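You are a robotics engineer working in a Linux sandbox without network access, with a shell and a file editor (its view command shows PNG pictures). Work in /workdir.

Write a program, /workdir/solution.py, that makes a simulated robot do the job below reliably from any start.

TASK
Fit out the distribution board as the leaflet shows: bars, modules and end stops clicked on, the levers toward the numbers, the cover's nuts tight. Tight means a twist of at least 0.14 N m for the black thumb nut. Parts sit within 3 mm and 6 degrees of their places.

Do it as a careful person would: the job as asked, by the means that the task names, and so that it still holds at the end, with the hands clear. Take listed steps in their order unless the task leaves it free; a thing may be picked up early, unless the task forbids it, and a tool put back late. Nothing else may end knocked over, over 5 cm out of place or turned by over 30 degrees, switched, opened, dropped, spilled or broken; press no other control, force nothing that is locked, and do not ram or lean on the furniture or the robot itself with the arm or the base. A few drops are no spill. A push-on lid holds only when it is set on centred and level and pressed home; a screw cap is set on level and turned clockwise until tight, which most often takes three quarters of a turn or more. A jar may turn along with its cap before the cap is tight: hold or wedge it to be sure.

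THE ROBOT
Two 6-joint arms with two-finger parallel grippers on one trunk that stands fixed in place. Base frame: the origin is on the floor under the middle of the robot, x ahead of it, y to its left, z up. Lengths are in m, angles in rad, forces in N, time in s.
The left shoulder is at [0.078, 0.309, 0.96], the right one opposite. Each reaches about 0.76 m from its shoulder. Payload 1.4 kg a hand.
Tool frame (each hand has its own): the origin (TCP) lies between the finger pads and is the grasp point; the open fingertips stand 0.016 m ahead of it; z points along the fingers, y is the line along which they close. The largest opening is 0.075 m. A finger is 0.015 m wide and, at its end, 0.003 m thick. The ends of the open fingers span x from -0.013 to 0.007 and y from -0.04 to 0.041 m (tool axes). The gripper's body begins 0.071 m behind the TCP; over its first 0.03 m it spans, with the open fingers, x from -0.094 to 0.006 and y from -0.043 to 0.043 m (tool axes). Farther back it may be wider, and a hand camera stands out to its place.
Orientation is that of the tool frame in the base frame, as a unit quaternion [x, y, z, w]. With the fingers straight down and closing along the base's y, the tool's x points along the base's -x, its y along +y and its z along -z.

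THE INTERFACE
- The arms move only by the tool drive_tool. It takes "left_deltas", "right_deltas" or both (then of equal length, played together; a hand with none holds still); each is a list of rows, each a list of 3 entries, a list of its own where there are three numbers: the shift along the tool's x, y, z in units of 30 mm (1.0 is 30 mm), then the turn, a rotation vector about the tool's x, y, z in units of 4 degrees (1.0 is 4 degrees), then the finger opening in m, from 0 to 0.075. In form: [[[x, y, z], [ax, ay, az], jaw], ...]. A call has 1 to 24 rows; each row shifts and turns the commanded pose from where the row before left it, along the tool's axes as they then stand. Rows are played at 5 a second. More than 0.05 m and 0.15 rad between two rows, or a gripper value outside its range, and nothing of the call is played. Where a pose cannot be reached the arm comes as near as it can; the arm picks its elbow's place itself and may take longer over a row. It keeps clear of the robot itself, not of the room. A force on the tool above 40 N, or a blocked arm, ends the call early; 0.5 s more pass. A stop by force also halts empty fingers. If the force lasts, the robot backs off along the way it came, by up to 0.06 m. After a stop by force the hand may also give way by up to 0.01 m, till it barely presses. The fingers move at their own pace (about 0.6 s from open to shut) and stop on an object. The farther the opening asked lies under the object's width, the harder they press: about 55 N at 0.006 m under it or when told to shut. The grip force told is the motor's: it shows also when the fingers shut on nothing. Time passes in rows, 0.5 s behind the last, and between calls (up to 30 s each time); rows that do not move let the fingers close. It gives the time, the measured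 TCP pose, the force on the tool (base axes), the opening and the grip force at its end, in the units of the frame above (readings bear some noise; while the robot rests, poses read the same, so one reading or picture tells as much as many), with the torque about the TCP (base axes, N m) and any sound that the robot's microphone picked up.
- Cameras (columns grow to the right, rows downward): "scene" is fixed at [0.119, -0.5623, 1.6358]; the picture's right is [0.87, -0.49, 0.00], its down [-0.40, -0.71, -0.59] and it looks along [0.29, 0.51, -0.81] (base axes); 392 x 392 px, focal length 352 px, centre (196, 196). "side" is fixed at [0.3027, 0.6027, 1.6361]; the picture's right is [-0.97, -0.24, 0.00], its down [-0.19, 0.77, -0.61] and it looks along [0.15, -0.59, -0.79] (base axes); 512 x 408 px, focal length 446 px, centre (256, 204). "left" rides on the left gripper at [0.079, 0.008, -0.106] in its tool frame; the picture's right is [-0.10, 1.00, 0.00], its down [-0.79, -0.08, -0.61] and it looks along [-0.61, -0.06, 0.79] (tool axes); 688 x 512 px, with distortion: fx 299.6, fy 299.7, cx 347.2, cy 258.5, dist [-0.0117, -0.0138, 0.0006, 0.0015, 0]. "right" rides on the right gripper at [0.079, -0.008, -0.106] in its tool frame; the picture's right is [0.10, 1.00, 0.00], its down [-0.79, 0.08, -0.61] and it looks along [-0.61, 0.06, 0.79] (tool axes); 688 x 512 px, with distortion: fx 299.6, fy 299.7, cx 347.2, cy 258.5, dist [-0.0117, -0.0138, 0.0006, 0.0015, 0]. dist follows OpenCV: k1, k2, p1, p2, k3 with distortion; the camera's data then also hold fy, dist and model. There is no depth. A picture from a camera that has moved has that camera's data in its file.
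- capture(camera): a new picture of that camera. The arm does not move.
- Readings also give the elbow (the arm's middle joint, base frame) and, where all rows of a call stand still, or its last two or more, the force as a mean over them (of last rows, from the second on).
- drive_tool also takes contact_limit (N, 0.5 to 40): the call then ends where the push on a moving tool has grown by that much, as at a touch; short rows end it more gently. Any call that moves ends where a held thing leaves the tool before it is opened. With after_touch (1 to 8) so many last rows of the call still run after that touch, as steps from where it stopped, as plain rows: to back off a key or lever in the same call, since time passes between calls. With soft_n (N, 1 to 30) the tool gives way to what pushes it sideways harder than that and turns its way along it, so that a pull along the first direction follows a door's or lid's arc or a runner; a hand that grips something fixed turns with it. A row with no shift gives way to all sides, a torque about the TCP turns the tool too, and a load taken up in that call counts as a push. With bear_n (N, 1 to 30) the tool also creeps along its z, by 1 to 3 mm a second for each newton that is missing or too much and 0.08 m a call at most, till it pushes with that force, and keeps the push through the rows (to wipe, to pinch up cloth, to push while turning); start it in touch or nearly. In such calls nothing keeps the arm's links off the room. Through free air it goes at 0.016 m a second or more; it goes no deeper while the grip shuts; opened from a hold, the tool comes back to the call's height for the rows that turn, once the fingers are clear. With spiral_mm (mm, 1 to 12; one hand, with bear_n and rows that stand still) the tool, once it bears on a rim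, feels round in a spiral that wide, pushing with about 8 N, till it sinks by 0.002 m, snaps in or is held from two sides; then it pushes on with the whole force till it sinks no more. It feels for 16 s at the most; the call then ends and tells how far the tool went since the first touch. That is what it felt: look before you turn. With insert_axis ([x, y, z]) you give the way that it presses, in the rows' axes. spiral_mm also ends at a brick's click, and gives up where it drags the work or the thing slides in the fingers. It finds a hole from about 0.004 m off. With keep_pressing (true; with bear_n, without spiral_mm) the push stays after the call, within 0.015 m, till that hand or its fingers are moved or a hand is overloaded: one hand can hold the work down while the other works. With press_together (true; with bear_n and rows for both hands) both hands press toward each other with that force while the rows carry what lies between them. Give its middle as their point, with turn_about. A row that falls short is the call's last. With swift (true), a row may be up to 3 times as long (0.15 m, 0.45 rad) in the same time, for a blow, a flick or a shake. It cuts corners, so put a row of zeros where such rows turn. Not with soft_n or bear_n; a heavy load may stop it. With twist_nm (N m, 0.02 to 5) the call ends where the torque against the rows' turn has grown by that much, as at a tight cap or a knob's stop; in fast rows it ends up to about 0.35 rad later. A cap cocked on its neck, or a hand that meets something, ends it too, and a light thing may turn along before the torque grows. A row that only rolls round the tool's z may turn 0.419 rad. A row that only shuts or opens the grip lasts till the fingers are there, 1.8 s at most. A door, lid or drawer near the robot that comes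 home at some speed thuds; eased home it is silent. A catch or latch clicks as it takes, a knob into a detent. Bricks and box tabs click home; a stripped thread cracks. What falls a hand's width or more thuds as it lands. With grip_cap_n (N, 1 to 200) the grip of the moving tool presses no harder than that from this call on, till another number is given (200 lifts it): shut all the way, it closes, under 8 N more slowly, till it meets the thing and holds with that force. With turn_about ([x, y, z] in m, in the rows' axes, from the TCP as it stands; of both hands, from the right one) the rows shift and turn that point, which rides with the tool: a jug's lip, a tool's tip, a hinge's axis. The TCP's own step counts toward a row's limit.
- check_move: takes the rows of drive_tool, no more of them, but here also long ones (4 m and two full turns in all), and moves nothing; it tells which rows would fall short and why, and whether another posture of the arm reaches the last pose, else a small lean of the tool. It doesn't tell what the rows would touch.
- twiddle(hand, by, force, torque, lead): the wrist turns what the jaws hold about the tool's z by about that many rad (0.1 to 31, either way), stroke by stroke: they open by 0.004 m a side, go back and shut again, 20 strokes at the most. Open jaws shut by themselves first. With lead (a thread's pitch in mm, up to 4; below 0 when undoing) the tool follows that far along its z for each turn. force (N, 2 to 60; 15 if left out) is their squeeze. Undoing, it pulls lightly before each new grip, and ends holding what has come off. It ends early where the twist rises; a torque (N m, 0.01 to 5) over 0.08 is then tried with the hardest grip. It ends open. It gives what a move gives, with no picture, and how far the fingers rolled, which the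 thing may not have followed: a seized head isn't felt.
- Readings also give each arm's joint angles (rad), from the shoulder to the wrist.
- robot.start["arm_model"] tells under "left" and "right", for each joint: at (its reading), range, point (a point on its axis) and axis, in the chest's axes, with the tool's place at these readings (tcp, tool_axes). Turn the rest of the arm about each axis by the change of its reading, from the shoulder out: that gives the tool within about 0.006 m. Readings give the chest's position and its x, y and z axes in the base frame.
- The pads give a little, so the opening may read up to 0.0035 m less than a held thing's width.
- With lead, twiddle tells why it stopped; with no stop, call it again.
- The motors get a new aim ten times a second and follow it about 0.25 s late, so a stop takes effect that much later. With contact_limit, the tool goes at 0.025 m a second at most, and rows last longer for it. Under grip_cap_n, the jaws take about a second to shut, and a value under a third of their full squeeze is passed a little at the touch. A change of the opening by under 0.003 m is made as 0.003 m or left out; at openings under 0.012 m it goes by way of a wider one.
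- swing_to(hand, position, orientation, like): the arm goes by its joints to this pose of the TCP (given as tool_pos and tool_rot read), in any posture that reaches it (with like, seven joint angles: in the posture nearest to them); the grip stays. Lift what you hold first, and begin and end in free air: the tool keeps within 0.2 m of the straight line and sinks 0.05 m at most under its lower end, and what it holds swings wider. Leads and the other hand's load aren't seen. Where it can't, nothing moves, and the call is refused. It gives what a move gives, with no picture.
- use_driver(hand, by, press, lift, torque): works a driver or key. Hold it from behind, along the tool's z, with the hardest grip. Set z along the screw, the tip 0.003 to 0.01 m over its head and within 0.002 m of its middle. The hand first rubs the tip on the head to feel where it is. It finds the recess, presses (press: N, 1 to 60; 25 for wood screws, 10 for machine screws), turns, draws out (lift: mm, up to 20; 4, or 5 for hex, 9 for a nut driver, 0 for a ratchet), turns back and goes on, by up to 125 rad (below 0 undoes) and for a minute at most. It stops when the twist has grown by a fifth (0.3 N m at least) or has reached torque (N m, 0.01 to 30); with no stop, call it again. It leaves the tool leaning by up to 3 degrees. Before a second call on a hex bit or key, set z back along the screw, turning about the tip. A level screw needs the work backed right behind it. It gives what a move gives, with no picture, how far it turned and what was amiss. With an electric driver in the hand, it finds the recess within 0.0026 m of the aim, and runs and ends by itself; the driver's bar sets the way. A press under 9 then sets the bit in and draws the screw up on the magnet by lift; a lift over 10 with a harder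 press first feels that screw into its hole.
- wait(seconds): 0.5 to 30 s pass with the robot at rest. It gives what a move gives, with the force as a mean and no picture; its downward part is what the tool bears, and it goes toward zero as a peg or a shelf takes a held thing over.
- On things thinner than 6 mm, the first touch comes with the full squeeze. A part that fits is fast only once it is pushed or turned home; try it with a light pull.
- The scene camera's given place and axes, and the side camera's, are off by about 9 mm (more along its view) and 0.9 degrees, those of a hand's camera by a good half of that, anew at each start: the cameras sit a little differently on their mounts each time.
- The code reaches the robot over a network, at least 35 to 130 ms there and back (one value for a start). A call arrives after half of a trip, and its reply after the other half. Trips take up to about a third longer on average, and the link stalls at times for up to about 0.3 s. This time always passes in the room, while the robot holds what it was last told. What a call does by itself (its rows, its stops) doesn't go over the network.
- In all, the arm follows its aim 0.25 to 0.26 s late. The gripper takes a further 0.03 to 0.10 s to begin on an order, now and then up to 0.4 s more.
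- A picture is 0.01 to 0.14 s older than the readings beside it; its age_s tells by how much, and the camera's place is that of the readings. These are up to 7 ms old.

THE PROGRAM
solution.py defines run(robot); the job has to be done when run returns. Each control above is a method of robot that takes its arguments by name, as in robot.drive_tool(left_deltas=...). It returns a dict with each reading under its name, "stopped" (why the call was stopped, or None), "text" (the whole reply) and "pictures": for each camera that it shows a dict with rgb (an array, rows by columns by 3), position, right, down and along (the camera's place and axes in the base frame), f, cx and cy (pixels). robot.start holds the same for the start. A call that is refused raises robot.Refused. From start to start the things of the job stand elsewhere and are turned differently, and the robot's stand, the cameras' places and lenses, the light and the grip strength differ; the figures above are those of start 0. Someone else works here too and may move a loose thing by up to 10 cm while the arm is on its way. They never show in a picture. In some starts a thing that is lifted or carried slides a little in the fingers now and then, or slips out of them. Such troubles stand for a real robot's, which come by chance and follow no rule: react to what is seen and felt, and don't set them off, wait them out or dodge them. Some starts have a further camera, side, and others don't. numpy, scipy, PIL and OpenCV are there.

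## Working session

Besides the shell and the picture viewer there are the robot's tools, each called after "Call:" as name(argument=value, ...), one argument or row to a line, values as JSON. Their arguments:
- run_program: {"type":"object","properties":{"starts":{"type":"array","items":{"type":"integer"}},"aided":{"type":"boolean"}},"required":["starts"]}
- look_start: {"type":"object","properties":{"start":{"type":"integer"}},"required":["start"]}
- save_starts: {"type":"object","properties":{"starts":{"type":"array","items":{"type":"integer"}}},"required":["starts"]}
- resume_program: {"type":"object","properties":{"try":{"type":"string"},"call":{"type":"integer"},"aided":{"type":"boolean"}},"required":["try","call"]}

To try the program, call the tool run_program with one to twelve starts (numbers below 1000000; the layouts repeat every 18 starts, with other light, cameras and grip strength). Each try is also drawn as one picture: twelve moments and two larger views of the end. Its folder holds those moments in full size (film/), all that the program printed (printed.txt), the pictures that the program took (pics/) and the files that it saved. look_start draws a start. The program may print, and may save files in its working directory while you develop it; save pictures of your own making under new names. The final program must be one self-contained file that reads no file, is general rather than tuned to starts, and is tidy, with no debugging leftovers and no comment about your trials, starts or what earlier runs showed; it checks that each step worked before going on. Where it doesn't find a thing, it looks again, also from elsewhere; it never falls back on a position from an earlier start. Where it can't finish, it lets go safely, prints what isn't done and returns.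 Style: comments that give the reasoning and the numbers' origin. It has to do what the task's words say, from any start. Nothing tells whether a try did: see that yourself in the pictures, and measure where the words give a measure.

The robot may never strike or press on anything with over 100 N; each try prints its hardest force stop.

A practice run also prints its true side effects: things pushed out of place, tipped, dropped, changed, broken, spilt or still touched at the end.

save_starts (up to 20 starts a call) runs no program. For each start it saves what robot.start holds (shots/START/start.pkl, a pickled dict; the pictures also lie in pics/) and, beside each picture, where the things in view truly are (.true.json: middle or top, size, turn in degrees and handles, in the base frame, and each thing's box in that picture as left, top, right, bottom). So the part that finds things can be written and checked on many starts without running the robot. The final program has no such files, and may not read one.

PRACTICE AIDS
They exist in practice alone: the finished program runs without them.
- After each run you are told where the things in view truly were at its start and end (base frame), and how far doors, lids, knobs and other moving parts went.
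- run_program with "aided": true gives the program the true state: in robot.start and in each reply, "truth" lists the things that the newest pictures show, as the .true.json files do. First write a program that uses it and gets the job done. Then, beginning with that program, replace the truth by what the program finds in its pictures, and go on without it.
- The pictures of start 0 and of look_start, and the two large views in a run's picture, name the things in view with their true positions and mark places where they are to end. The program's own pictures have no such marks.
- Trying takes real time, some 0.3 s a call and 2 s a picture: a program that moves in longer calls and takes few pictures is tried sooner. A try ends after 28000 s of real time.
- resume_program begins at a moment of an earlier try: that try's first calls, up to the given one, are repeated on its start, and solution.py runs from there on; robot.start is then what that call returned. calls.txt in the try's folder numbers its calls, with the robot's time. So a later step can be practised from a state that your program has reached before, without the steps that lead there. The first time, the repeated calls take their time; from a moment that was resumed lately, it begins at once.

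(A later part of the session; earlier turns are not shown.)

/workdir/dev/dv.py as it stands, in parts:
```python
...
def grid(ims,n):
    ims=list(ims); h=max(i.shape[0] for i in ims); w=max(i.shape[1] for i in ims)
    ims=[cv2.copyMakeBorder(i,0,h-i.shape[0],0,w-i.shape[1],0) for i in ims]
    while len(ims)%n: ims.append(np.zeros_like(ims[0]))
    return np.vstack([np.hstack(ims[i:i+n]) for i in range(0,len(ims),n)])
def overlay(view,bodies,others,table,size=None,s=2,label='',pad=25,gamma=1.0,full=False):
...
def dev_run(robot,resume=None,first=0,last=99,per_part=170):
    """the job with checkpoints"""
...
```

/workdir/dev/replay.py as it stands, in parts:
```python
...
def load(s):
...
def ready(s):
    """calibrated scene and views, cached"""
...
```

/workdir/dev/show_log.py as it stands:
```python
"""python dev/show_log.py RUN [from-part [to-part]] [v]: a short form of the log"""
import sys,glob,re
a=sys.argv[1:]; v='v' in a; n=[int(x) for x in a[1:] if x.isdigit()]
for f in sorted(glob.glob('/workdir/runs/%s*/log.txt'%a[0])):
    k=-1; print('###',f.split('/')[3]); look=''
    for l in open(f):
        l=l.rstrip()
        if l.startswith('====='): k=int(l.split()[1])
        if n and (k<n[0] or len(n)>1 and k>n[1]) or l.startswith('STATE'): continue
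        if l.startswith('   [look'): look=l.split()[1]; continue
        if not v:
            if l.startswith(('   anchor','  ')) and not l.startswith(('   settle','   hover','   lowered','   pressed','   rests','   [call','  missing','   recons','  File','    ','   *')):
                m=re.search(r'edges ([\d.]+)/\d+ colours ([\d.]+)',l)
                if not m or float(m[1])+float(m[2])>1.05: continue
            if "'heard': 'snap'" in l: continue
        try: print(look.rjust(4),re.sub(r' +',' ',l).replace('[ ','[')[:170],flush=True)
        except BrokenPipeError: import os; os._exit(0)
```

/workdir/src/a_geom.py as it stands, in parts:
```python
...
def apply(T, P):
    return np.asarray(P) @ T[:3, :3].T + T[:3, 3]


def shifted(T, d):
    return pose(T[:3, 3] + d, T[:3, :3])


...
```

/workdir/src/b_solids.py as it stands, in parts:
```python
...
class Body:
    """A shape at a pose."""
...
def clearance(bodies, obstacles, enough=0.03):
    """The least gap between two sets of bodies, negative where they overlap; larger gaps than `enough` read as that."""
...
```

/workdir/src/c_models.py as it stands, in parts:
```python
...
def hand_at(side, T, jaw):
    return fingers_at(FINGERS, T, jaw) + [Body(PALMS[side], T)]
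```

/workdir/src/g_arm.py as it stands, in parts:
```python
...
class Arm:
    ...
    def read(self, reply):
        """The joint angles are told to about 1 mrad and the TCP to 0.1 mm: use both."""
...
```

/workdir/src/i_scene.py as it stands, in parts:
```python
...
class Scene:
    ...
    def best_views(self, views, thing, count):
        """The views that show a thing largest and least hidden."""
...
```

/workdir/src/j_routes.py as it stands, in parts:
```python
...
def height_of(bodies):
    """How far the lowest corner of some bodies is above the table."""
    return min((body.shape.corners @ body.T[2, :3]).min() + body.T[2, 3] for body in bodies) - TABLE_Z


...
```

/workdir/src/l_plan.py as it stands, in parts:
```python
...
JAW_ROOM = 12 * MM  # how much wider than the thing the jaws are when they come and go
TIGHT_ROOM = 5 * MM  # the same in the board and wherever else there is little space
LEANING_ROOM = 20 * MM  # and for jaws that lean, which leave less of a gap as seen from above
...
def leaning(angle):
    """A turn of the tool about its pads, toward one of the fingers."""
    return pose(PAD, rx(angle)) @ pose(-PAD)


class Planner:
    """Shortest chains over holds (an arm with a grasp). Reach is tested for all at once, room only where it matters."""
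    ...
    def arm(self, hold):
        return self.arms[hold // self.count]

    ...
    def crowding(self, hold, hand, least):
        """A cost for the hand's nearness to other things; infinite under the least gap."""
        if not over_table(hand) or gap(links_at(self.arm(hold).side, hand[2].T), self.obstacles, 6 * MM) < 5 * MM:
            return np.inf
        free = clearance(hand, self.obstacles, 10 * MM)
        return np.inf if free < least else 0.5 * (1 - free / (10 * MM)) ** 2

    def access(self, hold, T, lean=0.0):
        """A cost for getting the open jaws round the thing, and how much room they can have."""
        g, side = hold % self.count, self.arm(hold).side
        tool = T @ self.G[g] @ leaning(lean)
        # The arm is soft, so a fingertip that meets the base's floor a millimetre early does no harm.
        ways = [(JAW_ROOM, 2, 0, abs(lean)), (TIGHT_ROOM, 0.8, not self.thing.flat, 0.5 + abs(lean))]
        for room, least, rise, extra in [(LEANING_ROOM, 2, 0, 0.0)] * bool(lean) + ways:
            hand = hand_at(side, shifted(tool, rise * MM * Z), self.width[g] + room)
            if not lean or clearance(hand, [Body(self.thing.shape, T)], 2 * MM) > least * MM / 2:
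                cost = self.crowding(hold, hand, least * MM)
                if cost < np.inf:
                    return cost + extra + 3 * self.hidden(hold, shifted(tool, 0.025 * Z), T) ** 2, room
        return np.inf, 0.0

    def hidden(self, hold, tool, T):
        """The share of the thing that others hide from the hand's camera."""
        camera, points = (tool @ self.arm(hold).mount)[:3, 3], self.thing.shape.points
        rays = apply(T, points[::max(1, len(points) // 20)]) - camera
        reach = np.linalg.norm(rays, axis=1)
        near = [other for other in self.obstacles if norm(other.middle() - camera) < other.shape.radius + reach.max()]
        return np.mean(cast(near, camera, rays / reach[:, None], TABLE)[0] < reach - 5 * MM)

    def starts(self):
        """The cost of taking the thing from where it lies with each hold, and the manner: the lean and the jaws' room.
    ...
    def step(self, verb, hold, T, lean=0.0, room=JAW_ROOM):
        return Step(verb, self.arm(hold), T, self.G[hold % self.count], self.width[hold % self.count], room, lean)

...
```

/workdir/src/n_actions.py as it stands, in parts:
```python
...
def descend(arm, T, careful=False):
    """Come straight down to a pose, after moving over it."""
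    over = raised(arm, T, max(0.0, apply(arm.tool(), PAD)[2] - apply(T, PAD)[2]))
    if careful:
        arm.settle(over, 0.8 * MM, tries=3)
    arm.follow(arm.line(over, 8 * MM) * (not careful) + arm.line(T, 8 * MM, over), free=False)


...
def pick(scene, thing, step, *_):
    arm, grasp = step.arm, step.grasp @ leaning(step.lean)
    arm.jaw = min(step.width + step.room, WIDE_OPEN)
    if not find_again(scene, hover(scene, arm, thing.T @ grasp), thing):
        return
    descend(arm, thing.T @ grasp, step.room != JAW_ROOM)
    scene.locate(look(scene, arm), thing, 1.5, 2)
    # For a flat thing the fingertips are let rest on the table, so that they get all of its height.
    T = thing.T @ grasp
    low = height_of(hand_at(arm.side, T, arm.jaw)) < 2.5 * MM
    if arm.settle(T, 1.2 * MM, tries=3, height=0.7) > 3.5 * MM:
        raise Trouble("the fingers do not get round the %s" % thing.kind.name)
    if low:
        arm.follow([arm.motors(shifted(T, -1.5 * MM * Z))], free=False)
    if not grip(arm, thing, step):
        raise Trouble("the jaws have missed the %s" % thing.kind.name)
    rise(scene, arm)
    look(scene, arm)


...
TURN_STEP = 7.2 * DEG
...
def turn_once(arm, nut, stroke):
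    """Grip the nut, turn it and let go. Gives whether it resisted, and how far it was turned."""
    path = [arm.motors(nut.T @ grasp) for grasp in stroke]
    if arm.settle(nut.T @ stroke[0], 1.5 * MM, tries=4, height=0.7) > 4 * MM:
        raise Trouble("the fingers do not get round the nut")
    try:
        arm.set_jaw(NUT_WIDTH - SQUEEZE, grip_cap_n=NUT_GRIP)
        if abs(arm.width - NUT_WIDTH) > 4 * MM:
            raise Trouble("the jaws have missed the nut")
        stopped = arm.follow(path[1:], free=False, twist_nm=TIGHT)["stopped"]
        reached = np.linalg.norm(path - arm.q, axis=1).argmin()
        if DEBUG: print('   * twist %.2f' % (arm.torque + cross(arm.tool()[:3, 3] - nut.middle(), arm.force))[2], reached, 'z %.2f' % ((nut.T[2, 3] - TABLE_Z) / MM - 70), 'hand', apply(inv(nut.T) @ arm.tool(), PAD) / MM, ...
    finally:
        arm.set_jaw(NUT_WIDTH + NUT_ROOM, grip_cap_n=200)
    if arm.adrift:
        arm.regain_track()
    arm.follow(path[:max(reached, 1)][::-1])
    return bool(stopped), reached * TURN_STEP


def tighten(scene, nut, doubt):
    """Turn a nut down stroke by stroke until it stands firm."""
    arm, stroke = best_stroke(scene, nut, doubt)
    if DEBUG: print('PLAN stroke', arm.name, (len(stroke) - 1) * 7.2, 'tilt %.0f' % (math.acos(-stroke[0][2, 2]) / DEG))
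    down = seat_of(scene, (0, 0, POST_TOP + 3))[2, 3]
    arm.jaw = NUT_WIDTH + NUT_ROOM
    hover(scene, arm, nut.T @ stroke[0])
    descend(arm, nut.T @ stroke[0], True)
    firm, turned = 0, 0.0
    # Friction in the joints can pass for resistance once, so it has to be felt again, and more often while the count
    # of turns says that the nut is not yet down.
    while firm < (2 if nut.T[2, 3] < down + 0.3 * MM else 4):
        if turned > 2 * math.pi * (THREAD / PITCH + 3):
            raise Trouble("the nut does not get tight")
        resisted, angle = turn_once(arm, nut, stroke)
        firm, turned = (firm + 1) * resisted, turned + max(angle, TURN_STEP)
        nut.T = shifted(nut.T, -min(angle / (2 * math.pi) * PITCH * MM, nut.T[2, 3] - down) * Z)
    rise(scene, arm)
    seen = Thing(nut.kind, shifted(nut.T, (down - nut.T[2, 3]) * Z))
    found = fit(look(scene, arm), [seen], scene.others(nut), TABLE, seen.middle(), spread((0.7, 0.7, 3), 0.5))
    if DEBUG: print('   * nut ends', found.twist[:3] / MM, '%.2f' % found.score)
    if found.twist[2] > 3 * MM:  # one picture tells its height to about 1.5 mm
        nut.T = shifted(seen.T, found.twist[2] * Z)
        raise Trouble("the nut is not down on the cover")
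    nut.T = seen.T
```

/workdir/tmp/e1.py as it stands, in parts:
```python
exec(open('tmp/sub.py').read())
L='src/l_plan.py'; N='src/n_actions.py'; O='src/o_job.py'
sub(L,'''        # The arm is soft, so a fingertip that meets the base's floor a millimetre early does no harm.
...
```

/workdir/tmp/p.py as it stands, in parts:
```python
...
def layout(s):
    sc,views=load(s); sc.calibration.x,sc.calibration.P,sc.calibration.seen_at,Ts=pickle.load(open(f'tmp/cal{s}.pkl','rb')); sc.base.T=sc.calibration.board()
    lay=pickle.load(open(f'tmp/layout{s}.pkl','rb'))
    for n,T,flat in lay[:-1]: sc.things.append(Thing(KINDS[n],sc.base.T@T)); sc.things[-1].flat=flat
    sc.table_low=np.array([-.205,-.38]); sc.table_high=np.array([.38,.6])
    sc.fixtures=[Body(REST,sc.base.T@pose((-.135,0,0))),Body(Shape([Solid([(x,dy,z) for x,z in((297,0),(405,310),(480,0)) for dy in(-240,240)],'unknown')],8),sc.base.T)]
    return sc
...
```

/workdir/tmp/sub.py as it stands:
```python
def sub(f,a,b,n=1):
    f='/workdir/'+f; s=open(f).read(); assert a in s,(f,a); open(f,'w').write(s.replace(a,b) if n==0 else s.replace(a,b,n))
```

```bash
cd /workdir; python dev/show_log.py $(ls runs | tail -1) | cut -c1-170 | head -70
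```

```text
### 036_start3
     ===== 18 thumb nut
     PLAN thumb nut piL30/22 fiL30/22 0.8 t=0 call 51 cpu 1
  62 PLAN thumb nut fiL30/22 0.8 t=101 call 62 cpu 2
  64  settle 3 [2.441 -0.74 3.185] miss 2.7 room 0.84 [4.8 -3.8 1.6]
  69  settle 4 [0.647 0.301 0.745] miss 0.7 room 0.92 [-10.4 7.5 -0.6]
  69  hover off [0.6 0.3 7.7] turn [-0. -0.1 0. ] F [-10.4 7.5 -0.6] w 20.7 [0.537 -0.007 0.83 ]
  69  lowered off [0.2 1.1 3.4] turn [0.1 0.3 0. ] F [2.7 -2. 4. ] w 20.7 [0.537 -0.007 0.826]
  69  pressed off [-1.3 1.2 0.9] turn [0.1 0.7 -0.1] F [-7.1 4.7 -1.7] w 20.7 [0.535 -0.007 0.823] False
  79  rests [-1.537 1.329 1.125] [0.065 -0.003 0.632] 1.64
  79 PLAN stroke left 122.4 tilt 40
  81  settle 3 [-2.646 2.443 -9.759] miss 4.6 room 0.15 [-5.4 5.9 -0.8]
  81  * twist 0.16 17 z 6.00 hand [-0.53 0.651 8.607] [-10. 1.5 -0.6] w 20.7 [0.535 -0.007 0.823]
  81  * twist 0.16 17 z 5.66 hand [-0.496 -0.795 9.852] [-14.1 3.9 -0.7] w 20.5 [0.535 -0.007 0.822]
  81  * twist 0.12 17 z 5.32 hand [-0.647 -1.525 9.746] [-16.3 5.4 -0.3] w 20.5 [0.535 -0.007 0.822]
  81  settle 4 [-1.359 1.478 -2.725] miss 2.8 room 0.37 [-4.4 5.5 -1. ]
  81  * twist 0.18 17 z 4.98 hand [-0.656 0.555 6.936] [-14.5 5. -0.8] w 20.7 [0.535 -0.007 0.822]
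  81  * twist 0.16 17 z 4.64 hand [-0.583 -0.286 10.694] [-4.8 1. -1.9] w 20.5 [0.535 -0.007 0.821]
  81  * twist 0.24 17 z 4.30 hand [-0.586 0.028 9.435] [-18.9 5.7 -1.1] w 20.5 [0.535 -0.007 0.821]
  81  * twist 0.13 17 z 3.96 hand [-0.871 -0.731 10.144] [-11.5 3.9 -0.6] w 20.5 [0.535 -0.007 0.821]
  81  * twist 0.15 17 z 3.62 hand [-0.574 0.708 10.836] [-15.9 5.4 0.9] w 20.7 [0.535 -0.007 0.82 ]
  81  * twist 0.19 17 z 3.28 hand [-0.621 0.466 9.681] [-16. 4.9 -1.5] w 20.7 [0.535 -0.007 0.82 ]
  81  * twist 0.22 17 z 2.94 hand [-0.526 0.696 10.61 ] [-17.5 6.4 -0.1] w 20.5 [0.535 -0.007 0.82 ]
  81  * twist 0.12 17 z 2.60 hand [-0.479 0.387 10.3 ] [-15.3 4.8 -0.8] w 20.7 [0.535 -0.007 0.819]
  81  * twist 0.19 17 z 2.26 hand [-0.496 -0.689 9.247] [-17.9 6. -1.5] w 20.5 [0.535 -0.007 0.819]
  81  * twist 0.10 17 z 1.92 hand [-0.646 -0.429 10.126] [-14.5 5. -0.8] w 20.7 [0.535 -0.007 0.819]
  81  * twist 0.19 17 z 1.58 hand [-1.236 -0.309 9.996] [-19.3 5.8 0.4] w 20.7 [0.535 -0.007 0.818]
  81  * twist 0.01 17 z 1.24 hand [-0.472 0.593 10.121] [-0.5 0.3 -0.7] w 20.5 [0.535 -0.007 0.818]
  81  * twist 0.05 17 z 0.90 hand [-0.31 0.676 9.277] [1.6 -1.6 -0.7] w 20.9 [0.535 -0.007 0.817]
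  81  * twist 0.22 17 z 0.56 hand [-0.951 -1.092 9.541] [-19.2 6.6 0.2] w 20.5 [0.535 -0.007 0.817]
  81  [call 161 drive_tool] stopped in row 14 (left hand): the torque grew by the amount asked; the commanded pose is now the measured one {'stopped in row 14 (left hand)
  81  * twist -0.06 12 z 0.22 hand [0.385 -1.779 9.915] [5. -2.8 1.1] w 20.7 [0.535 -0.007 0.817]
  81  [call 166 drive_tool] stopped in row 3 (left hand): the torque grew by the amount asked; the commanded pose is now the measured one {'stopped in row 3 (left hand)':
  81  * twist -0.19 0 z 0.00 hand [0.499 1.628 11.77 ] [-8.5 10. -1.7] w 20.7 [0.535 -0.007 0.817]
 171  * nut ends [-0.974 -0.242 0.515] 0.78
 171 wall 401 cpu 4
```

```bash
cd /workdir; cat > tmp/e2.py <<'EOF'
exec(open('tmp/sub.py').read())
N='src/n_actions.py'
sub(N,'''    return bool(stopped), reached * TURN_STEP''','''    return "torque" in (stopped or ""), reached * TURN_STEP''')
sub(N,'''    firm, turned = 0, 0.0
''','''    firm, strokes_left = 0, 2 * math.pi * (THREAD / PITCH + 3) / (TURN_STEP * (len(stroke) - 1))
''')
sub(N,'''        if turned > 2 * math.pi * (THREAD / PITCH + 3):''','''        if strokes_left < 0:''')
sub(N,'''firm, turned = (firm + 1) * resisted, turned + max(angle, TURN_STEP)''','''firm, strokes_left = (firm + 1) * resisted, strokes_left - 1''')
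EOF
python tmp/e2.py; cat dev/replay.py; timeout 300 python tmp/d4.py 2>&1 | head -30; python - <<'EOF'
import json,glob
for s in range(18):
    for f in glob.glob(f'/workdir/shots/{s}/pics/*scene*.true.json')+glob.glob(f'/workdir/shots/{s}/*scene*.true.json'):
        d=json.load(open(f)); d=d if isinstance(d,list) else d.get('things',d)
        print(s,[(t.get('centre'),t.get('yaw'),t.get('size')) for t in d if 'busbar' in t['name']])
EOF
```

```text
exec(open('/workdir/dev/dv.py').read())
class Stub: pass
def load(s):
    log=pickle.load(open(sorted(glob.glob(f'/workdir/runs/0[12][126]_start{s}/log.pkl'))[-1],'rb'))
    robot=Stub(); robot.start=pickle.load(open(f'/workdir/shots/{s}/start.pkl','rb'))
    cal,L,R=make_arms(robot)
    sc=Scene(cal,(L,R)); views=[]
    for e in log: e['pic']['rgb']=cv2.imdecode(e['pic']['png'],1)
    for a in(L,R): calibrate_camera(a,[(e['pic'],e['w']) for e in log if e['h']==a.name][:3])
    sv=[e for e in log if e['tag']=='survey']
    for l,r in zip(sv[::2],sv[1::2]):
        L.q,L.width,R.q,R.width=l['q'],l['w'],r['q'],r['w']
        views+=[sc.view(L,l['pic']),sc.view(R,r['pic'])]
    order=[0,3,4,2,5,1]; views=[views[2*k+j] for k in order for j in(0,1)]
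    return sc,views
def ready(s):
    """calibrated scene and views, cached"""
    sc,views=load(s); f=f'/workdir/tmp/cal{s}.pkl'
    if os.path.exists(f):
        sc.calibration.x,sc.calibration.P,sc.calibration.seen_at,Ts=pickle.load(open(f,'rb')); sc.base.T=sc.calibration.board()
        for v,T in zip(views,Ts):
            sc.place_camera(v); m=T@inv(v.T); v.T=T; v.hand=[Body(b.shape,m@b.T) for b in v.hand]
    else:
        sc.calibrate(views)
        for v in views: sc.place_camera(v); sc.anchor(v)
        pickle.dump((sc.calibration.x,sc.calibration.P,sc.calibration.seen_at,[v.T for v in views]),open(f,'wb'))
    return sc,views
2 pen -1.8158808816224337 slides 11
   0.8 10 left 18 [ -5.  -40.   21.5] 66 [38.969 55.846 11.97 ]
   -0.0 -5 left 18 [-5.   0.  21.5] 46 [37.738 17.547  9.992]
   -0.0 -5 right 18 [-5.   0.  21.5] 46 [37.738 17.547  9.992]
   0.0 5 left 18 [ -5.  -40.   21.5] 46 [37.78  56.414 10.077]
   0.0 5 right 18 [ -5.  -40.   21.5] 46 [37.78  56.414 10.077]
   -0.1 0 left 18 [-5.   0.  21.5] 46 [37.756 16.98   9.973]
   -0.1 0 right 18 [-5.   0.  21.5] 46 [37.756 16.98   9.973]
   -0.2 0 left 18 [ -5.  -40.   21.5] 46 [37.798 56.98  10.061]
151 [(10, 1.8), (10, 1.9), (10, 0.3), (10, 3.1), (15, 4.1), (15, 3.2), (15, 2.1), (15, 2.1), (15, 0.5), (15, 0.4), (5, 2.7), (10, 3.1), (15, 3.3), (10, 2.8), (5, 2.8), (20, 3.9), (20, 3.5), (20, 2.2), (20, 2.2), (20, 0.8)]
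17 pen -1.873065484687686 slides 4
   0.8 0 left 18 [ -5.  -40.   21.5] 39 [28.55  85.353 10.97 ]
   0.8 0 right 18 [ -5.  -40.   21.5] 39 [28.55  85.353 10.97 ]
   0.6 -10 left 20 [ -5.  -40.   10.2] 28 [35.847 82.87   8.107]
   0.4 -10 left 20 [ -5.  -40.   10.2] 18 [35.663 83.879  7.668]
   0.3 -5 left 18 [ -5.  -40.   21.5] 39 [28.484 85.916 11.002]
   0.3 -5 right 18 [ -5.  -40.   21.5] 39 [28.484 85.916 11.002]
   0.3 5 left 18 [ -5.  -40.   21.5] 59 [30.066 84.883 12.667]
   0.2 -10 left 20 [ -5.  -35.   10.2] 28 [36.301 77.892  7.991]
146 [(10, 3.6), (10, 3.6), (10, 3.3), (10, 3.9), (15, 3.5), (15, 3.1), (15, 3.6), (15, 3.6), (15, 3.9), (15, 4.5), (10, 2.9), (5, 2.5), (15, 3.0), (20, 3.4), (20, 2.9), (20, 3.6), (20, 3.6), (20, 3.9), (20, 4.5), (5, 3.4)]
[array([ 0.414, -0.331,  0.747]), array([0.561, 0.231, 0.747])]
133.0 86 piR30/22 fiR30/22
-133.0 123 piR10/22 fiR10/22
133.0 86 piL30/22 fiL30/22
-133.0 122 piL10/22 seL10/22 piR10/22 fiR10/22
left 4.011850913686686 [ 0.47  -0.814 -0.342] [-0.171  0.296 -0.94 ]
left 3.93185671202653 [ 0.664 -0.664 -0.342] [-0.242  0.242 -0.94 ]
left 3.93185671202653 [ 0.814 -0.47  -0.342] [-0.296  0.171 -0.94 ]
left 3.940941332314671 [ 0.908 -0.243 -0.342] [-0.33   0.089 -0.94 ]
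0 [([0.313, 0.073, 0.743], 101.0, [0.124, 0.006, 0.02])]
1 [([0.382, -0.064, 0.743], -85.0, [0.124, 0.006, 0.02])]
2 [([0.528, -0.023, 0.748], -90.0, [0.124, 0.006, 0.02])]
3 [([0.439, -0.119, 0.743], -85.0, [0.124, 0.006, 0.02])]
4 [([0.328, -0.201, 0.743], -145.0, [0.124, 0.006, 0.02])]
5 [([0.303, -0.063, 0.743], 97.0, [0.124, 0.006, 0.02])]
6 [([0.435, 0.017, 0.748], -75.0, [0.124, 0.006, 0.02])]
7 [([0.35, -0.04, 0.755], -90.0, [0.124, 0.006, 0.02])]
8 [([0.444, -0.032, 0.748], 90.0, [0.124, 0.006, 0.02])]
9 [([0.52, -0.102, 0.75], -90.0, [0.124, 0.006, 0.02])]
10 [([0.385, 0.003, 0.75], 74.0, [0.124, 0.006, 0.02])]
11 [([0.35, -0.04, 0.755], -90.0, [0.124, 0.006, 0.02])]
12 [([0.35, -0.04, 0.755], -90.0, [0.124, 0.006, 0.02])]
13 [([0.437, 0.124, 0.743], -180.0, [0.124, 0.006, 0.02])]
14 [([0.3, -0.081, 0.743], -95.0, [0.124, 0.006, 0.02])]
15 [([0.35, 0.01, 0.755], -90.0, [0.124, 0.006, 0.02])]
16 [([0.35, 0.01, 0.755], -90.0, [0.124, 0.006, 0.02])]
17 [([0.523, 0.006, 0.749], -85.0, [0.124, 0.006, 0.02])]
```

Call:
save_starts(
  starts=[20,24,26,27,28,35,38,53],
)

```text
shots/20: start.pkl, pics/000_scene.true.json, pics/000_right.true.json, pics/000_left.true.json, pics/000_side.true.json
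shots/24: start.pkl, pics/000_scene.true.json, pics/000_right.true.json, pics/000_left.true.json, pics/000_side.true.json
shots/26: start.pkl, pics/000_scene.true.json, pics/000_right.true.json, pics/000_left.true.json, pics/000_side.true.json
shots/27: start.pkl, pics/000_scene.true.json, pics/000_right.true.json, pics/000_left.true.json, pics/000_side.true.json
shots/28: start.pkl, pics/000_scene.true.json, pics/000_right.true.json, pics/000_left.true.json, pics/000_side.true.json
shots/35: start.pkl, pics/000_scene.true.json, pics/000_right.true.json, pics/000_left.true.json, pics/000_side.true.json
shots/38: start.pkl, pics/000_scene.true.json, pics/000_right.true.json, pics/000_left.true.json, pics/000_side.true.json
shots/53: start.pkl, pics/000_scene.true.json, pics/000_right.true.json, pics/000_left.true.json, pics/000_side.true.json
```

```bash
cd /workdir; python - <<'EOF'
import json,glob
for s in (2,20,38,6,24,8,26,9,27,10,28,17,35,53):
    for f in glob.glob(f'/workdir/shots/{s}/pics/*scene*.true.json')+glob.glob(f'/workdir/shots/{s}/*scene*.true.json'):
        d=json.load(open(f)); d=d if isinstance(d,list) else d.get('things',d)
        print(s,s%18,[(t.get('centre'),t.get('yaw')) for t in d if 'busbar' in t['name'] or 'main' in t['name']])
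EOF
cat > tmp/d6.py <<'EOF'
__name__='x'; exec(open('tmp/p.py').read())
ims=[]
for s in (2,17):
    sc=layout(s); _,views=ready(s); t=[t for t in sc.things if t.kind.name=='busbar'][0]
    B=inv(sc.base.T)@t.T; print(s,B[:3,3]/MM,B[:3,:3]); c=apply(B,t.shape.corners)/MM; print(c.min(0),c.max(0))
    for v in sc.best_views(views,t,3): ims.append(overlay(v,[t],[sc.base],TABLE,size=(450,450),pad=35))
cv2.imwrite('tmp/a.png',grid(ims,3))
EOF
python tmp/d6.py
```

```text
2 2 [([0.528, -0.023, 0.748], -90.0), ([0.466, 0.326, 0.758], 146.0)]
20 2 [([0.528, -0.023, 0.748], -90.0), ([0.466, 0.326, 0.758], 146.0)]
38 2 [([0.528, -0.023, 0.748], -90.0), ([0.466, 0.326, 0.758], 146.0)]
6 6 [([0.435, 0.017, 0.748], -75.0), ([0.669, 0.294, 0.758], -98.0)]
24 6 [([0.435, 0.017, 0.748], -75.0), ([0.669, 0.294, 0.758], -98.0)]
8 8 [([0.444, -0.032, 0.748], 90.0), ([0.631, 0.365, 0.758], 56.0)]
26 8 [([0.444, -0.032, 0.748], 90.0), ([0.631, 0.365, 0.758], 56.0)]
9 9 [([0.52, -0.102, 0.75], -90.0), ([0.398, 0.391, 0.758], 157.0)]
27 9 [([0.52, -0.102, 0.75], -90.0), ([0.398, 0.391, 0.758], 157.0)]
10 10 [([0.385, 0.003, 0.75], 74.0), ([0.412, 0.317, 0.758], -144.0)]
28 10 [([0.385, 0.003, 0.75], 74.0), ([0.412, 0.317, 0.758], -144.0)]
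17 17 [([0.523, 0.006, 0.749], -85.0), ([0.747, 0.276, 0.758], 58.0)]
35 17 [([0.523, 0.006, 0.749], -85.0), ([0.747, 0.276, 0.758], 58.0)]
53 17 [([0.523, 0.006, 0.749], -85.0), ([0.747, 0.276, 0.758], 58.0)]
2 [52.732 16.976  3.437] [[-0.242 -0.001 -0.97 ]
 [ 0.002 -1.     0.001]
 [-0.97  -0.002  0.242]]
[ 32.16  -45.027   2.18 ] [53.035 78.99  11.388]
17 [48.15  47.078  5.023] [[-0.196  0.091 -0.976]
 [ 0.005 -0.996 -0.094]
 [-0.981 -0.023  0.195]]
[ 23.215 -15.824   2.086] [ 53.519 108.129  13.065]
```

View /workdir/tmp/a.png

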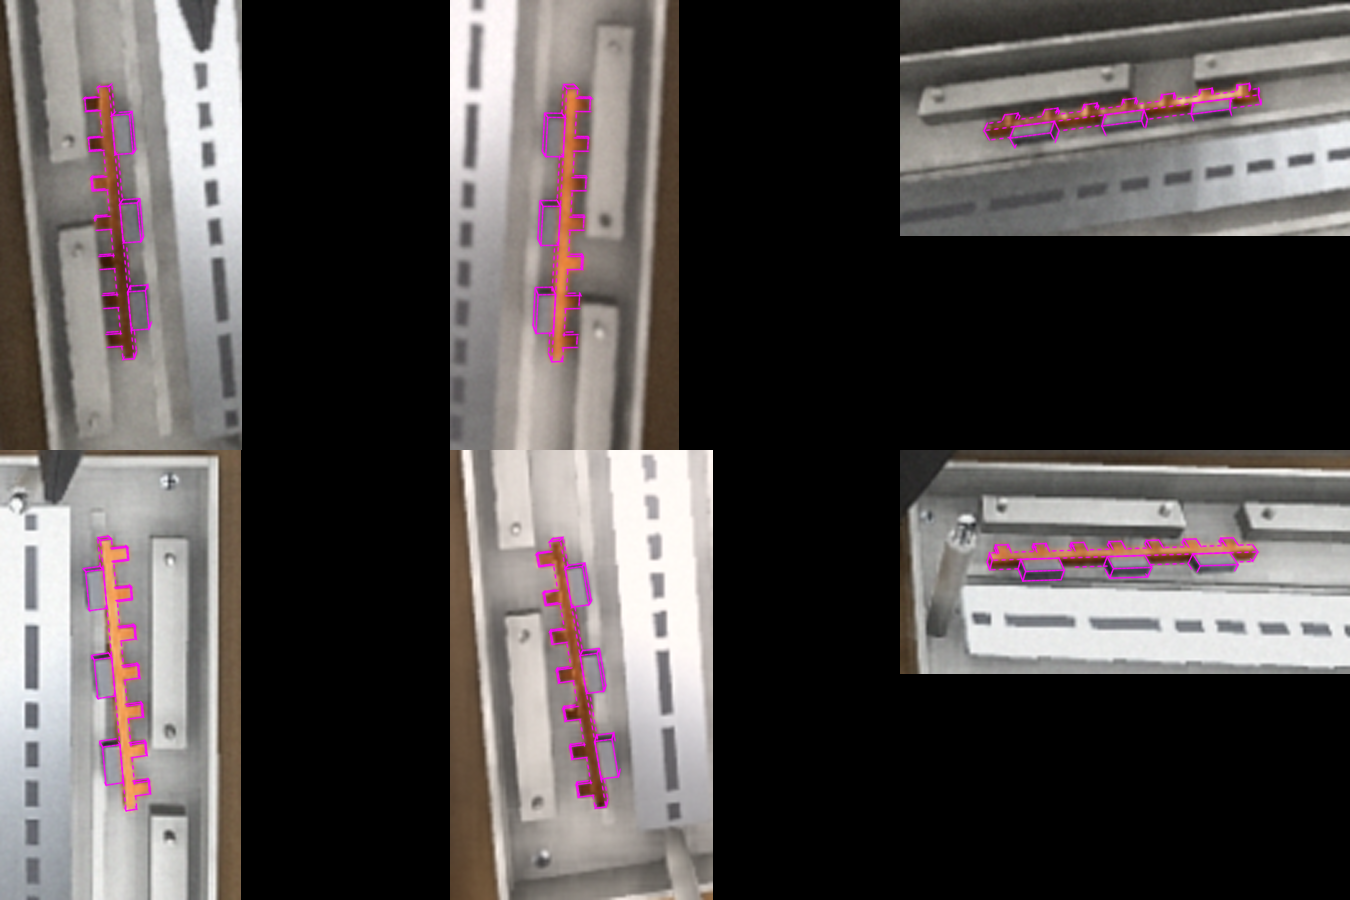

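```bash
cd /workdir; cat > tmp/e3.py <<'EOF'
exec(open('tmp/sub.py').read())
L='src/l_plan.py'
sub(L,'''        # The arm is soft, so a fingertip that meets the base's floor a millimetre early does no harm.
        ways = [(JAW_ROOM, 2, 0, abs(lean)), (TIGHT_ROOM, 0.8, not self.thing.flat, 0.5 + abs(lean))]
        for room, least, rise, extra in [(LEANING_ROOM, 2, 0, 0.0)] * bool(lean) + ways:
            hand = hand_at(side, shifted(tool, rise * MM * Z), self.width[g] + room)
            if not lean or clearance(hand, [Body(self.thing.shape, T)], 2 * MM) > least * MM / 2:
                cost = self.crowding(hold, hand, least * MM)
                if cost < np.inf:
                    return cost + extra + 3 * self.hidden(hold, shifted(tool, 0.025 * Z), T) ** 2, room
''','''        ways = [(LEANING_ROOM, 2, 0.0)] * bool(lean) + [(JAW_ROOM, 2, abs(lean)), (TIGHT_ROOM, 0.8, 0.5 + abs(lean))]
        # The arm is soft, so a fingertip that meets the base's floor some millimetres early just rests there.
        for rise, (room, least, extra) in itertools.product((0,) if self.thing.flat else (1, 3), ways):
            hand = hand_at(side, shifted(tool, rise * MM * Z), self.width[g] + room)
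            if not lean or clearance(hand, [Body(self.thing.shape, T)], 2 * MM) > least * MM / 2:
                cost = self.crowding(hold, hand, least * MM)
                if cost < np.inf:
                    return cost + extra + 0.4 * rise + 3 * self.hidden(hold, shifted(tool, 0.025 * Z), T) ** 2, room
''')
EOF
python tmp/e3.py; cat > tmp/d7.py <<'EOF'
__name__='x'; exec(open('tmp/p.py').read())
for s in (2,6,8,9,10,17):
    sc=layout(s); t=[t for t in sc.things if t.kind.name=='busbar'][0]; t0=time.time(); P=Planner(sc,t); c,m=P.starts()
    print(s,'n',P.count,np.isfinite(c).sum(),'%.1fs'%(time.time()-t0),'pen %.1f'%(clearance([t],P.obstacles)/MM))
    for h in np.argsort(c)[:3]:
        T=t.T@P.G[h%P.count]@leaning(m[h][0]); hand=hand_at(1,T,P.width[h%P.count])
        print('   ',P.arm(h).name,'%.2f'%c[h],'lean %.0f room %.0f'%(m[h][0]/DEG,m[h][1]/MM),P.width[h%P.count]/MM,apply(P.G[h%P.count],PAD)/MM,'tilt %.0f'%(np.arccos(-T[2,2])/DEG),'low %.1f'%(height_of(hand)/MM))
EOF
python tmp/d7.py
```

```text
2 n 958 12 3.1s pen -1.8
    right 2.61 lean 0 room 5 17.6 [-5.   0.  21.5] tilt 36 low 4.7
    left 2.61 lean 0 room 5 17.6 [-5.   0.  21.5] tilt 36 low 4.7
    left 2.75 lean 0 room 5 17.6 [-5.   0.  21.5] tilt 46 low 4.6
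6 n 958 64 8.0s pen -1.5
    left 1.71 lean 0 room 5 20.4 [-5.   0.  10.2] tilt 11 low 4.1
    left 1.72 lean 0 room 5 20.4 [-5.   0.  10.2] tilt 1 low 5.0
    left 1.75 lean 0 room 5 12.4 [ -5.  -22.    6.2] tilt 1 low 4.6
8 n 958 48 5.6s pen -2.0
    right 1.69 lean 0 room 5 17.6 [-5.   0.  21.5] tilt 5 low 6.3
    right 1.92 lean 0 room 12 17.6 [-5.   0.  21.5] tilt 15 low 5.5
    left 1.92 lean 0 room 12 17.6 [-5.   0.  21.5] tilt 15 low 5.5
9 n 958 48 4.1s pen -1.1
    right 1.96 lean 5 room 5 12.4 [ -5.  -22.    6.2] tilt 20 low 4.7
    right 1.98 lean 5 room 5 12.4 [-5.  18.   6.2] tilt 20 low 4.7
    right 2.06 lean 5 room 5 12.4 [-5.  18.   6.2] tilt 30 low 4.2
10 n 958 79 0.4s pen -0.3
    right 0.19 lean 0 room 12 6.0 [ 0.  0. 18.] tilt 0 low 11.5
    left 0.20 lean 0 room 12 6.0 [ 0.  0. 18.] tilt 0 low 11.5
    left 0.20 lean 0 room 12 6.0 [ 0.  0. 18.] tilt 10 low 10.7
17 n 958 9 3.0s pen -1.9
    left 2.26 lean 0 room 5 17.6 [ -5.  -40.   21.5] tilt 39 low 5.9
    right 2.26 lean 0 room 5 17.6 [ -5.  -40.   21.5] tilt 39 low 5.9
    left 2.60 lean 0 room 5 17.6 [-5.   0.  21.5] tilt 39 low 5.0
```

```bash
cd /workdir; cat > tmp/e4.py <<'EOF'
exec(open('tmp/sub.py').read())
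L='src/l_plan.py'; N='src/n_actions.py'
sub(L,'''        ways = [(LEANING_ROOM, 2, 0.0)] * bool(lean) + [(JAW_ROOM, 2, abs(lean)), (TIGHT_ROOM, 0.8, 0.5 + abs(lean))]
''','''        ways = [(JAW_ROOM, 2 if self.thing.flat else 0.8, abs(lean)), (TIGHT_ROOM, 0.8, 0.5 + abs(lean))]
        if lean and self.thing.flat:
            ways.insert(0, (LEANING_ROOM, 2, 0.0))
''')
sub(N,"descend(arm, thing.T @ grasp, step.room != JAW_ROOM)","descend(arm, thing.T @ grasp, step.room != JAW_ROOM or not thing.flat)")
EOF
python tmp/e4.py; cat > solution.py <<EOF
$(cat dev/head.txt)
lib.DEBUG=1
@logged
def run(robot): dev_run(robot,first=0,last=1,per_part=170)
EOF
```

```text
(no output)
```

Call:
run_program(
  starts=[2,6,8,9,17],
  aided=true,
)

```text
start 2: the program ran to its end; ended at 121 s after 44 calls; force stops 0; side effects: none; picture: runs/038_start2/film.png
truly, at the start (base frame, m): black cable entry middle [0.374, 0.367, 0.751], turned 3.0 degrees; black cable entry middle [0.346, -0.332, 0.751], turned -145.0 degrees; copper busbar middle [0.528, -0.023, 0.748], turned -90.0 degrees; board cover middle [0.668, -0.044, 0.771], turned -91.0 degrees; wide red main switch middle [0.466, 0.326, 0.758], turned 146.0 degrees; wide black leakage breaker middle [0.687, -0.342, 0.758], turned -114.0 degrees; yellow band breaker middle [0.544, 0.169, 0.778], turned -88.0 degrees; blue band breaker middle [0.435, 0.218, 0.778], turned -85.0 degrees; blue band breaker middle [0.556, -0.306, 0.778], turned -73.0 degrees; red band breaker middle [0.394, -0.23, 0.778], turned -90.0 degrees; green band breaker middle [0.544, 0.225, 0.778], turned -63.0 degrees; red band breaker middle [0.375, 0.14, 0.778], turned -92.0 degrees; green band breaker middle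 [0.374, -0.278, 0.778], turned -92.0 degrees; plain blank module middle [0.552, -0.25, 0.775], turned -80.0 degrees; grey end stop middle [0.741, 0.245, 0.745], turned -106.0 degrees; black thumb nut middle [0.67, 0.238, 0.747], turned 4.0 degrees
truly, at the end (base frame, m): black cable entry middle [0.374, 0.367, 0.751], turned 3.0 degrees; black cable entry middle [0.346, -0.332, 0.751], turned -145.0 degrees; copper busbar middle [0.528, -0.022, 0.748], turned -90.0 degrees; board cover middle [0.668, -0.044, 0.771], turned -91.0 degrees; wide red main switch middle [0.466, 0.326, 0.758], turned 146.0 degrees; wide black leakage breaker middle [0.687, -0.342, 0.758], turned -114.0 degrees; yellow band breaker middle [0.544, 0.169, 0.778], turned -88.0 degrees; blue band breaker middle [0.435, 0.218, 0.778], turned -85.0 degrees; blue band breaker middle [0.556, -0.306, 0.778], turned -73.0 degrees; red band breaker middle [0.394, -0.23, 0.778], turned -90.0 degrees; green band breaker middle [0.544, 0.225, 0.778], turned -63.0 degrees; red band breaker middle [0.375, 0.14, 0.778], turned -92.0 degrees; green band breaker middle [0.374, -0.278, 0.778], turned -92.0 degrees; plain blank module middle [0.552, -0.25, 0.775], turned -80.0 degrees; grey end stop middle [0.741, 0.245, 0.745], turned -106.0 degrees; black thumb nut middle [0.67, 0.238, 0.747], turned 4.0 degrees

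start 6: the program ran to its end; ended at 103 s after 45 calls; force stops 0; side effects: board busbar is still touched; picture: runs/038_start6/film.png
truly, at the start (base frame, m): black cable entry middle [0.45, 0.359, 0.751], turned -178.0 degrees; black cable entry middle [0.599, -0.262, 0.751], turned 146.0 degrees; copper busbar middle [0.435, 0.017, 0.748], turned -75.0 degrees; board cover middle [0.676, 0.019, 0.771], turned 83.0 degrees; wide red main switch middle [0.669, 0.294, 0.758], turned -98.0 degrees; wide black leakage breaker middle [0.701, -0.226, 0.758], turned 17.0 degrees; yellow band breaker middle [0.583, 0.211, 0.778], turned -83.0 degrees; blue band breaker middle [0.398, 0.244, 0.778], turned -90.0 degrees; blue band breaker middle [0.591, -0.175, 0.778], turned -97.0 degrees; red band breaker middle [0.45, -0.184, 0.778], turned -83.0 degrees; green band breaker middle [0.516, 0.254, 0.778], turned -88.0 degrees; red band breaker middle [0.427, 0.205, 0.778], turned -83.0 degrees; green band breaker middle [0.423, -0.235, 0.778], turned -97.0 degrees; plain blank module middle [0.319, -0.117, 0.749], turned -159.0 degrees; grey end stop middle [0.449, 0.455, 0.745], turned -9.0 degrees; black thumb nut middle [0.339, 0.35, 0.747], turned 158.0 degrees
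truly, at the end (base frame, m): black cable entry middle [0.45, 0.359, 0.751], turned -178.0 degrees; black cable entry middle [0.599, -0.262, 0.751], turned 146.0 degrees; copper busbar middle [0.303, 0.436, 0.979], turned 13.0 degrees; board cover middle [0.676, 0.019, 0.771], turned 83.0 degrees; wide red main switch middle [0.669, 0.294, 0.758], turned -98.0 degrees; wide black leakage breaker middle [0.701, -0.226, 0.758], turned 17.0 degrees; yellow band breaker middle [0.583, 0.211, 0.778], turned -83.0 degrees; blue band breaker middle [0.398, 0.244, 0.778], turned -90.0 degrees; blue band breaker middle [0.591, -0.175, 0.778], turned -97.0 degrees; red band breaker middle [0.45, -0.184, 0.778], turned -83.0 degrees; green band breaker middle [0.516, 0.254, 0.778], turned -88.0 degrees; red band breaker middle [0.427, 0.205, 0.778], turned -83.0 degrees; green band breaker middle [0.423, -0.235, 0.778], turned -97.0 degrees; plain blank module middle [0.319, -0.117, 0.749], turned -159.0 degrees; grey end stop middle [0.449, 0.455, 0.745], turned -9.0 degrees; black thumb nut middle [0.339, 0.35, 0.747], turned 158.0 degrees

start 8: the program ran to its end; ended at 285 s after 200 calls; force stops 0; side effects: board neutral is still touched; picture: runs/038_start8/film.png
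truly, at the start (base frame, m): black cable entry middle [0.441, 0.386, 0.751], turned -167.0 degrees; black cable entry middle [0.72, -0.318, 0.751], turned -52.0 degrees; copper busbar middle [0.444, -0.032, 0.748], turned 90.0 degrees; board cover middle [0.689, 0.05, 0.771], turned 91.0 degrees; wide red main switch middle [0.631, 0.365, 0.758], turned 56.0 degrees; wide black leakage breaker middle [0.719, -0.206, 0.758], turned 60.0 degrees; yellow band breaker middle [0.536, 0.158, 0.778], turned -78.0 degrees; blue band breaker middle [0.394, 0.251, 0.778], turned -114.0 degrees; blue band breaker middle [0.59, -0.296, 0.778], turned -89.0 degrees; red band breaker middle [0.426, -0.248, 0.778], turned -84.0 degrees; green band breaker middle [0.515, 0.207, 0.778], turned -89.0 degrees; red band breaker middle [0.393, 0.174, 0.778], turned -65.0 degrees; green band breaker middle [0.479, -0.336, 0.778], turned -72.0 degrees; plain blank module middle [0.605, -0.223, 0.749], turned 152.0 degrees; grey end stop middle [0.491, 0.278, 0.745], turned 16.0 degrees; black thumb nut middle [0.75, 0.234, 0.747], turned 170.0 degrees
truly, at the end (base frame, m): black cable entry middle [0.441, 0.386, 0.751], turned -167.0 degrees; black cable entry middle [0.72, -0.318, 0.751], turned -52.0 degrees; copper busbar middle [0.321, 0.339, 0.743], turned 91.0 degrees; board cover middle [0.689, 0.05, 0.771], turned 91.0 degrees; wide red main switch middle [0.631, 0.365, 0.758], turned 56.0 degrees; wide black leakage breaker middle [0.719, -0.206, 0.758], turned 60.0 degrees; yellow band breaker middle [0.536, 0.158, 0.778], turned -78.0 degrees; blue band breaker middle [0.394, 0.251, 0.778], turned -114.0 degrees; blue band breaker middle [0.59, -0.296, 0.778], turned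 -89.0 degrees; red band breaker middle [0.426, -0.248, 0.778], turned -84.0 degrees; green band breaker middle [0.515, 0.207, 0.778], turned -89.0 degrees; red band breaker middle [0.393, 0.174, 0.778], turned -65.0 degrees; green band breaker middle [0.479, -0.336, 0.778], turned -72.0 degrees; plain blank module middle [0.605, -0.223, 0.749], turned 152.0 degrees; grey end stop middle [0.491, 0.278, 0.745], turned 16.0 degrees; black thumb nut middle [0.75, 0.234, 0.747], turned 170.0 degrees
EXC

start 9: the program ran to its end; ended at 100 s after 44 calls; force stops 0; side effects: board busbar is still touched; picture: runs/038_start9/film.png
truly, at the start (base frame, m): black cable entry middle [0.324, 0.104, 0.751], turned -179.0 degrees; black cable entry middle [0.337, -0.346, 0.751], turned 68.0 degrees; copper busbar middle [0.52, -0.102, 0.75], turned -90.0 degrees; board cover middle [0.679, -0.026, 0.771], turned -96.0 degrees; wide red main switch middle [0.398, 0.391, 0.758], turned 157.0 degrees; wide black leakage breaker middle [0.541, -0.375, 0.758], turned -133.0 degrees; yellow band breaker middle [0.531, 0.167, 0.778], turned -98.0 degrees; blue band breaker middle [0.39, 0.226, 0.778], turned -111.0 degrees; blue band breaker middle [0.545, -0.29, 0.778], turned -89.0 degrees; red band breaker middle [0.345, -0.221, 0.778], turned -68.0 degrees; green band breaker middle [0.513, 0.239, 0.778], turned -74.0 degrees; red band breaker middle [0.36, 0.151, 0.778], turned -82.0 degrees; green band breaker middle [0.432, -0.28, 0.778], turned -89.0 degrees; plain blank module middle [0.648, -0.237, 0.749], turned 152.0 degrees; grey end stop middle [0.691, 0.183, 0.745], turned -100.0 degrees; black thumb nut middle [0.596, 0.32, 0.747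], turned 115.0 degrees
truly, at the end (base frame, m): black cable entry middle [0.324, 0.104, 0.751], turned -179.0 degrees; black cable entry middle [0.337, -0.346, 0.751], turned 68.0 degrees; copper busbar middle [0.304, -0.442, 0.98], turned 169.0 degrees; board cover middle [0.679, -0.026, 0.771], turned -96.0 degrees; wide red main switch middle [0.398, 0.391, 0.758], turned 157.0 degrees; wide black leakage breaker middle [0.541, -0.375, 0.758], turned -133.0 degrees; yellow band breaker middle [0.531, 0.167, 0.778], turned -98.0 degrees; blue band breaker middle [0.39, 0.226, 0.778], turned -111.0 degrees; blue band breaker middle [0.545, -0.29, 0.778], turned -89.0 degrees; red band breaker middle [0.345, -0.221, 0.778], turned -68.0 degrees; green band breaker middle [0.513, 0.239, 0.778], turned -74.0 degrees; red band breaker middle [0.36, 0.151, 0.778], turned -82.0 degrees; green band breaker middle [0.432, -0.28, 0.778], turned -89.0 degrees; plain blank module middle [0.648, -0.237, 0.749], turned 152.0 degrees; grey end stop middle [0.691, 0.183, 0.745], turned -100.0 degrees; black thumb nut middle [0.596, 0.32, 0.747], turned 115.0 degrees

start 17: the program ran to its end; ended at 28 s after 29 calls; force stops 0; side effects: none; picture: runs/038_start17/film.png
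truly, at the start (base frame, m): black cable entry middle [0.343, 0.105, 0.751], turned -138.0 degrees; black cable entry middle [0.446, -0.351, 0.751], turned 168.0 degrees; copper busbar middle [0.523, 0.006, 0.749], turned -85.0 degrees; board cover middle [0.676, -0.031, 0.771], turned -89.0 degrees; wide red main switch middle [0.747, 0.276, 0.758], turned 58.0 degrees; wide black leakage breaker middle [0.744, -0.324, 0.758], turned -104.0 degrees; yellow band breaker middle [0.578, 0.16, 0.778], turned -72.0 degrees; blue band breaker middle [0.443, 0.252, 0.778], turned -103.0 degrees; blue band breaker middle [0.542, -0.336, 0.778], turned -88.0 degrees; red band breaker middle [0.477, -0.242, 0.778], turned -76.0 degrees; green band breaker middle [0.603, 0.225, 0.778], turned -110.0 degrees; red band breaker middle [0.405, 0.172, 0.778], turned -111.0 degrees; green band breaker middle [0.438, -0.29, 0.778], turned -88.0 degrees; plain blank module middle [0.342, -0.359, 0.749], turned -132.0 degrees; grey end stop middle [0.603, 0.346, 0.745], turned -31.0 degrees; black thumb nut middle [0.333, 0.331, 0.747], turned -117.0 degrees
truly, at the end (base frame, m): black cable entry middle [0.343, 0.105, 0.751], turned -138.0 degrees; black cable entry middle [0.446, -0.351, 0.751], turned 168.0 degrees; copper busbar middle [0.523, 0.006, 0.749], turned -85.0 degrees; board cover middle [0.676, -0.031, 0.771], turned -89.0 degrees; wide red main switch middle [0.747, 0.276, 0.758], turned 58.0 degrees; wide black leakage breaker middle [0.744, -0.324, 0.758], turned -104.0 degrees; yellow band breaker middle [0.578, 0.16, 0.778], turned -72.0 degrees; blue band breaker middle [0.443, 0.252, 0.778], turned -103.0 degrees; blue band breaker middle [0.542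, -0.336, 0.778], turned -88.0 degrees; red band breaker middle [0.477, -0.242, 0.778], turned -76.0 degrees; green band breaker middle [0.603, 0.225, 0.778], turned -110.0 degrees; red band breaker middle [0.405, 0.172, 0.778], turned -111.0 degrees; green band breaker middle [0.438, -0.29, 0.778], turned -88.0 degrees; plain blank module middle [0.342, -0.359, 0.749], turned -132.0 degrees; grey end stop middle [0.603, 0.346, 0.745], turned -31.0 degrees; black thumb nut middle [0.333, 0.331, 0.747], turned -117.0 degrees
```

```bash
cd /workdir; python dev/show_log.py 037 | grep -v "settle" | cut -c1-150 | head -110
```

```text
(no output)
```

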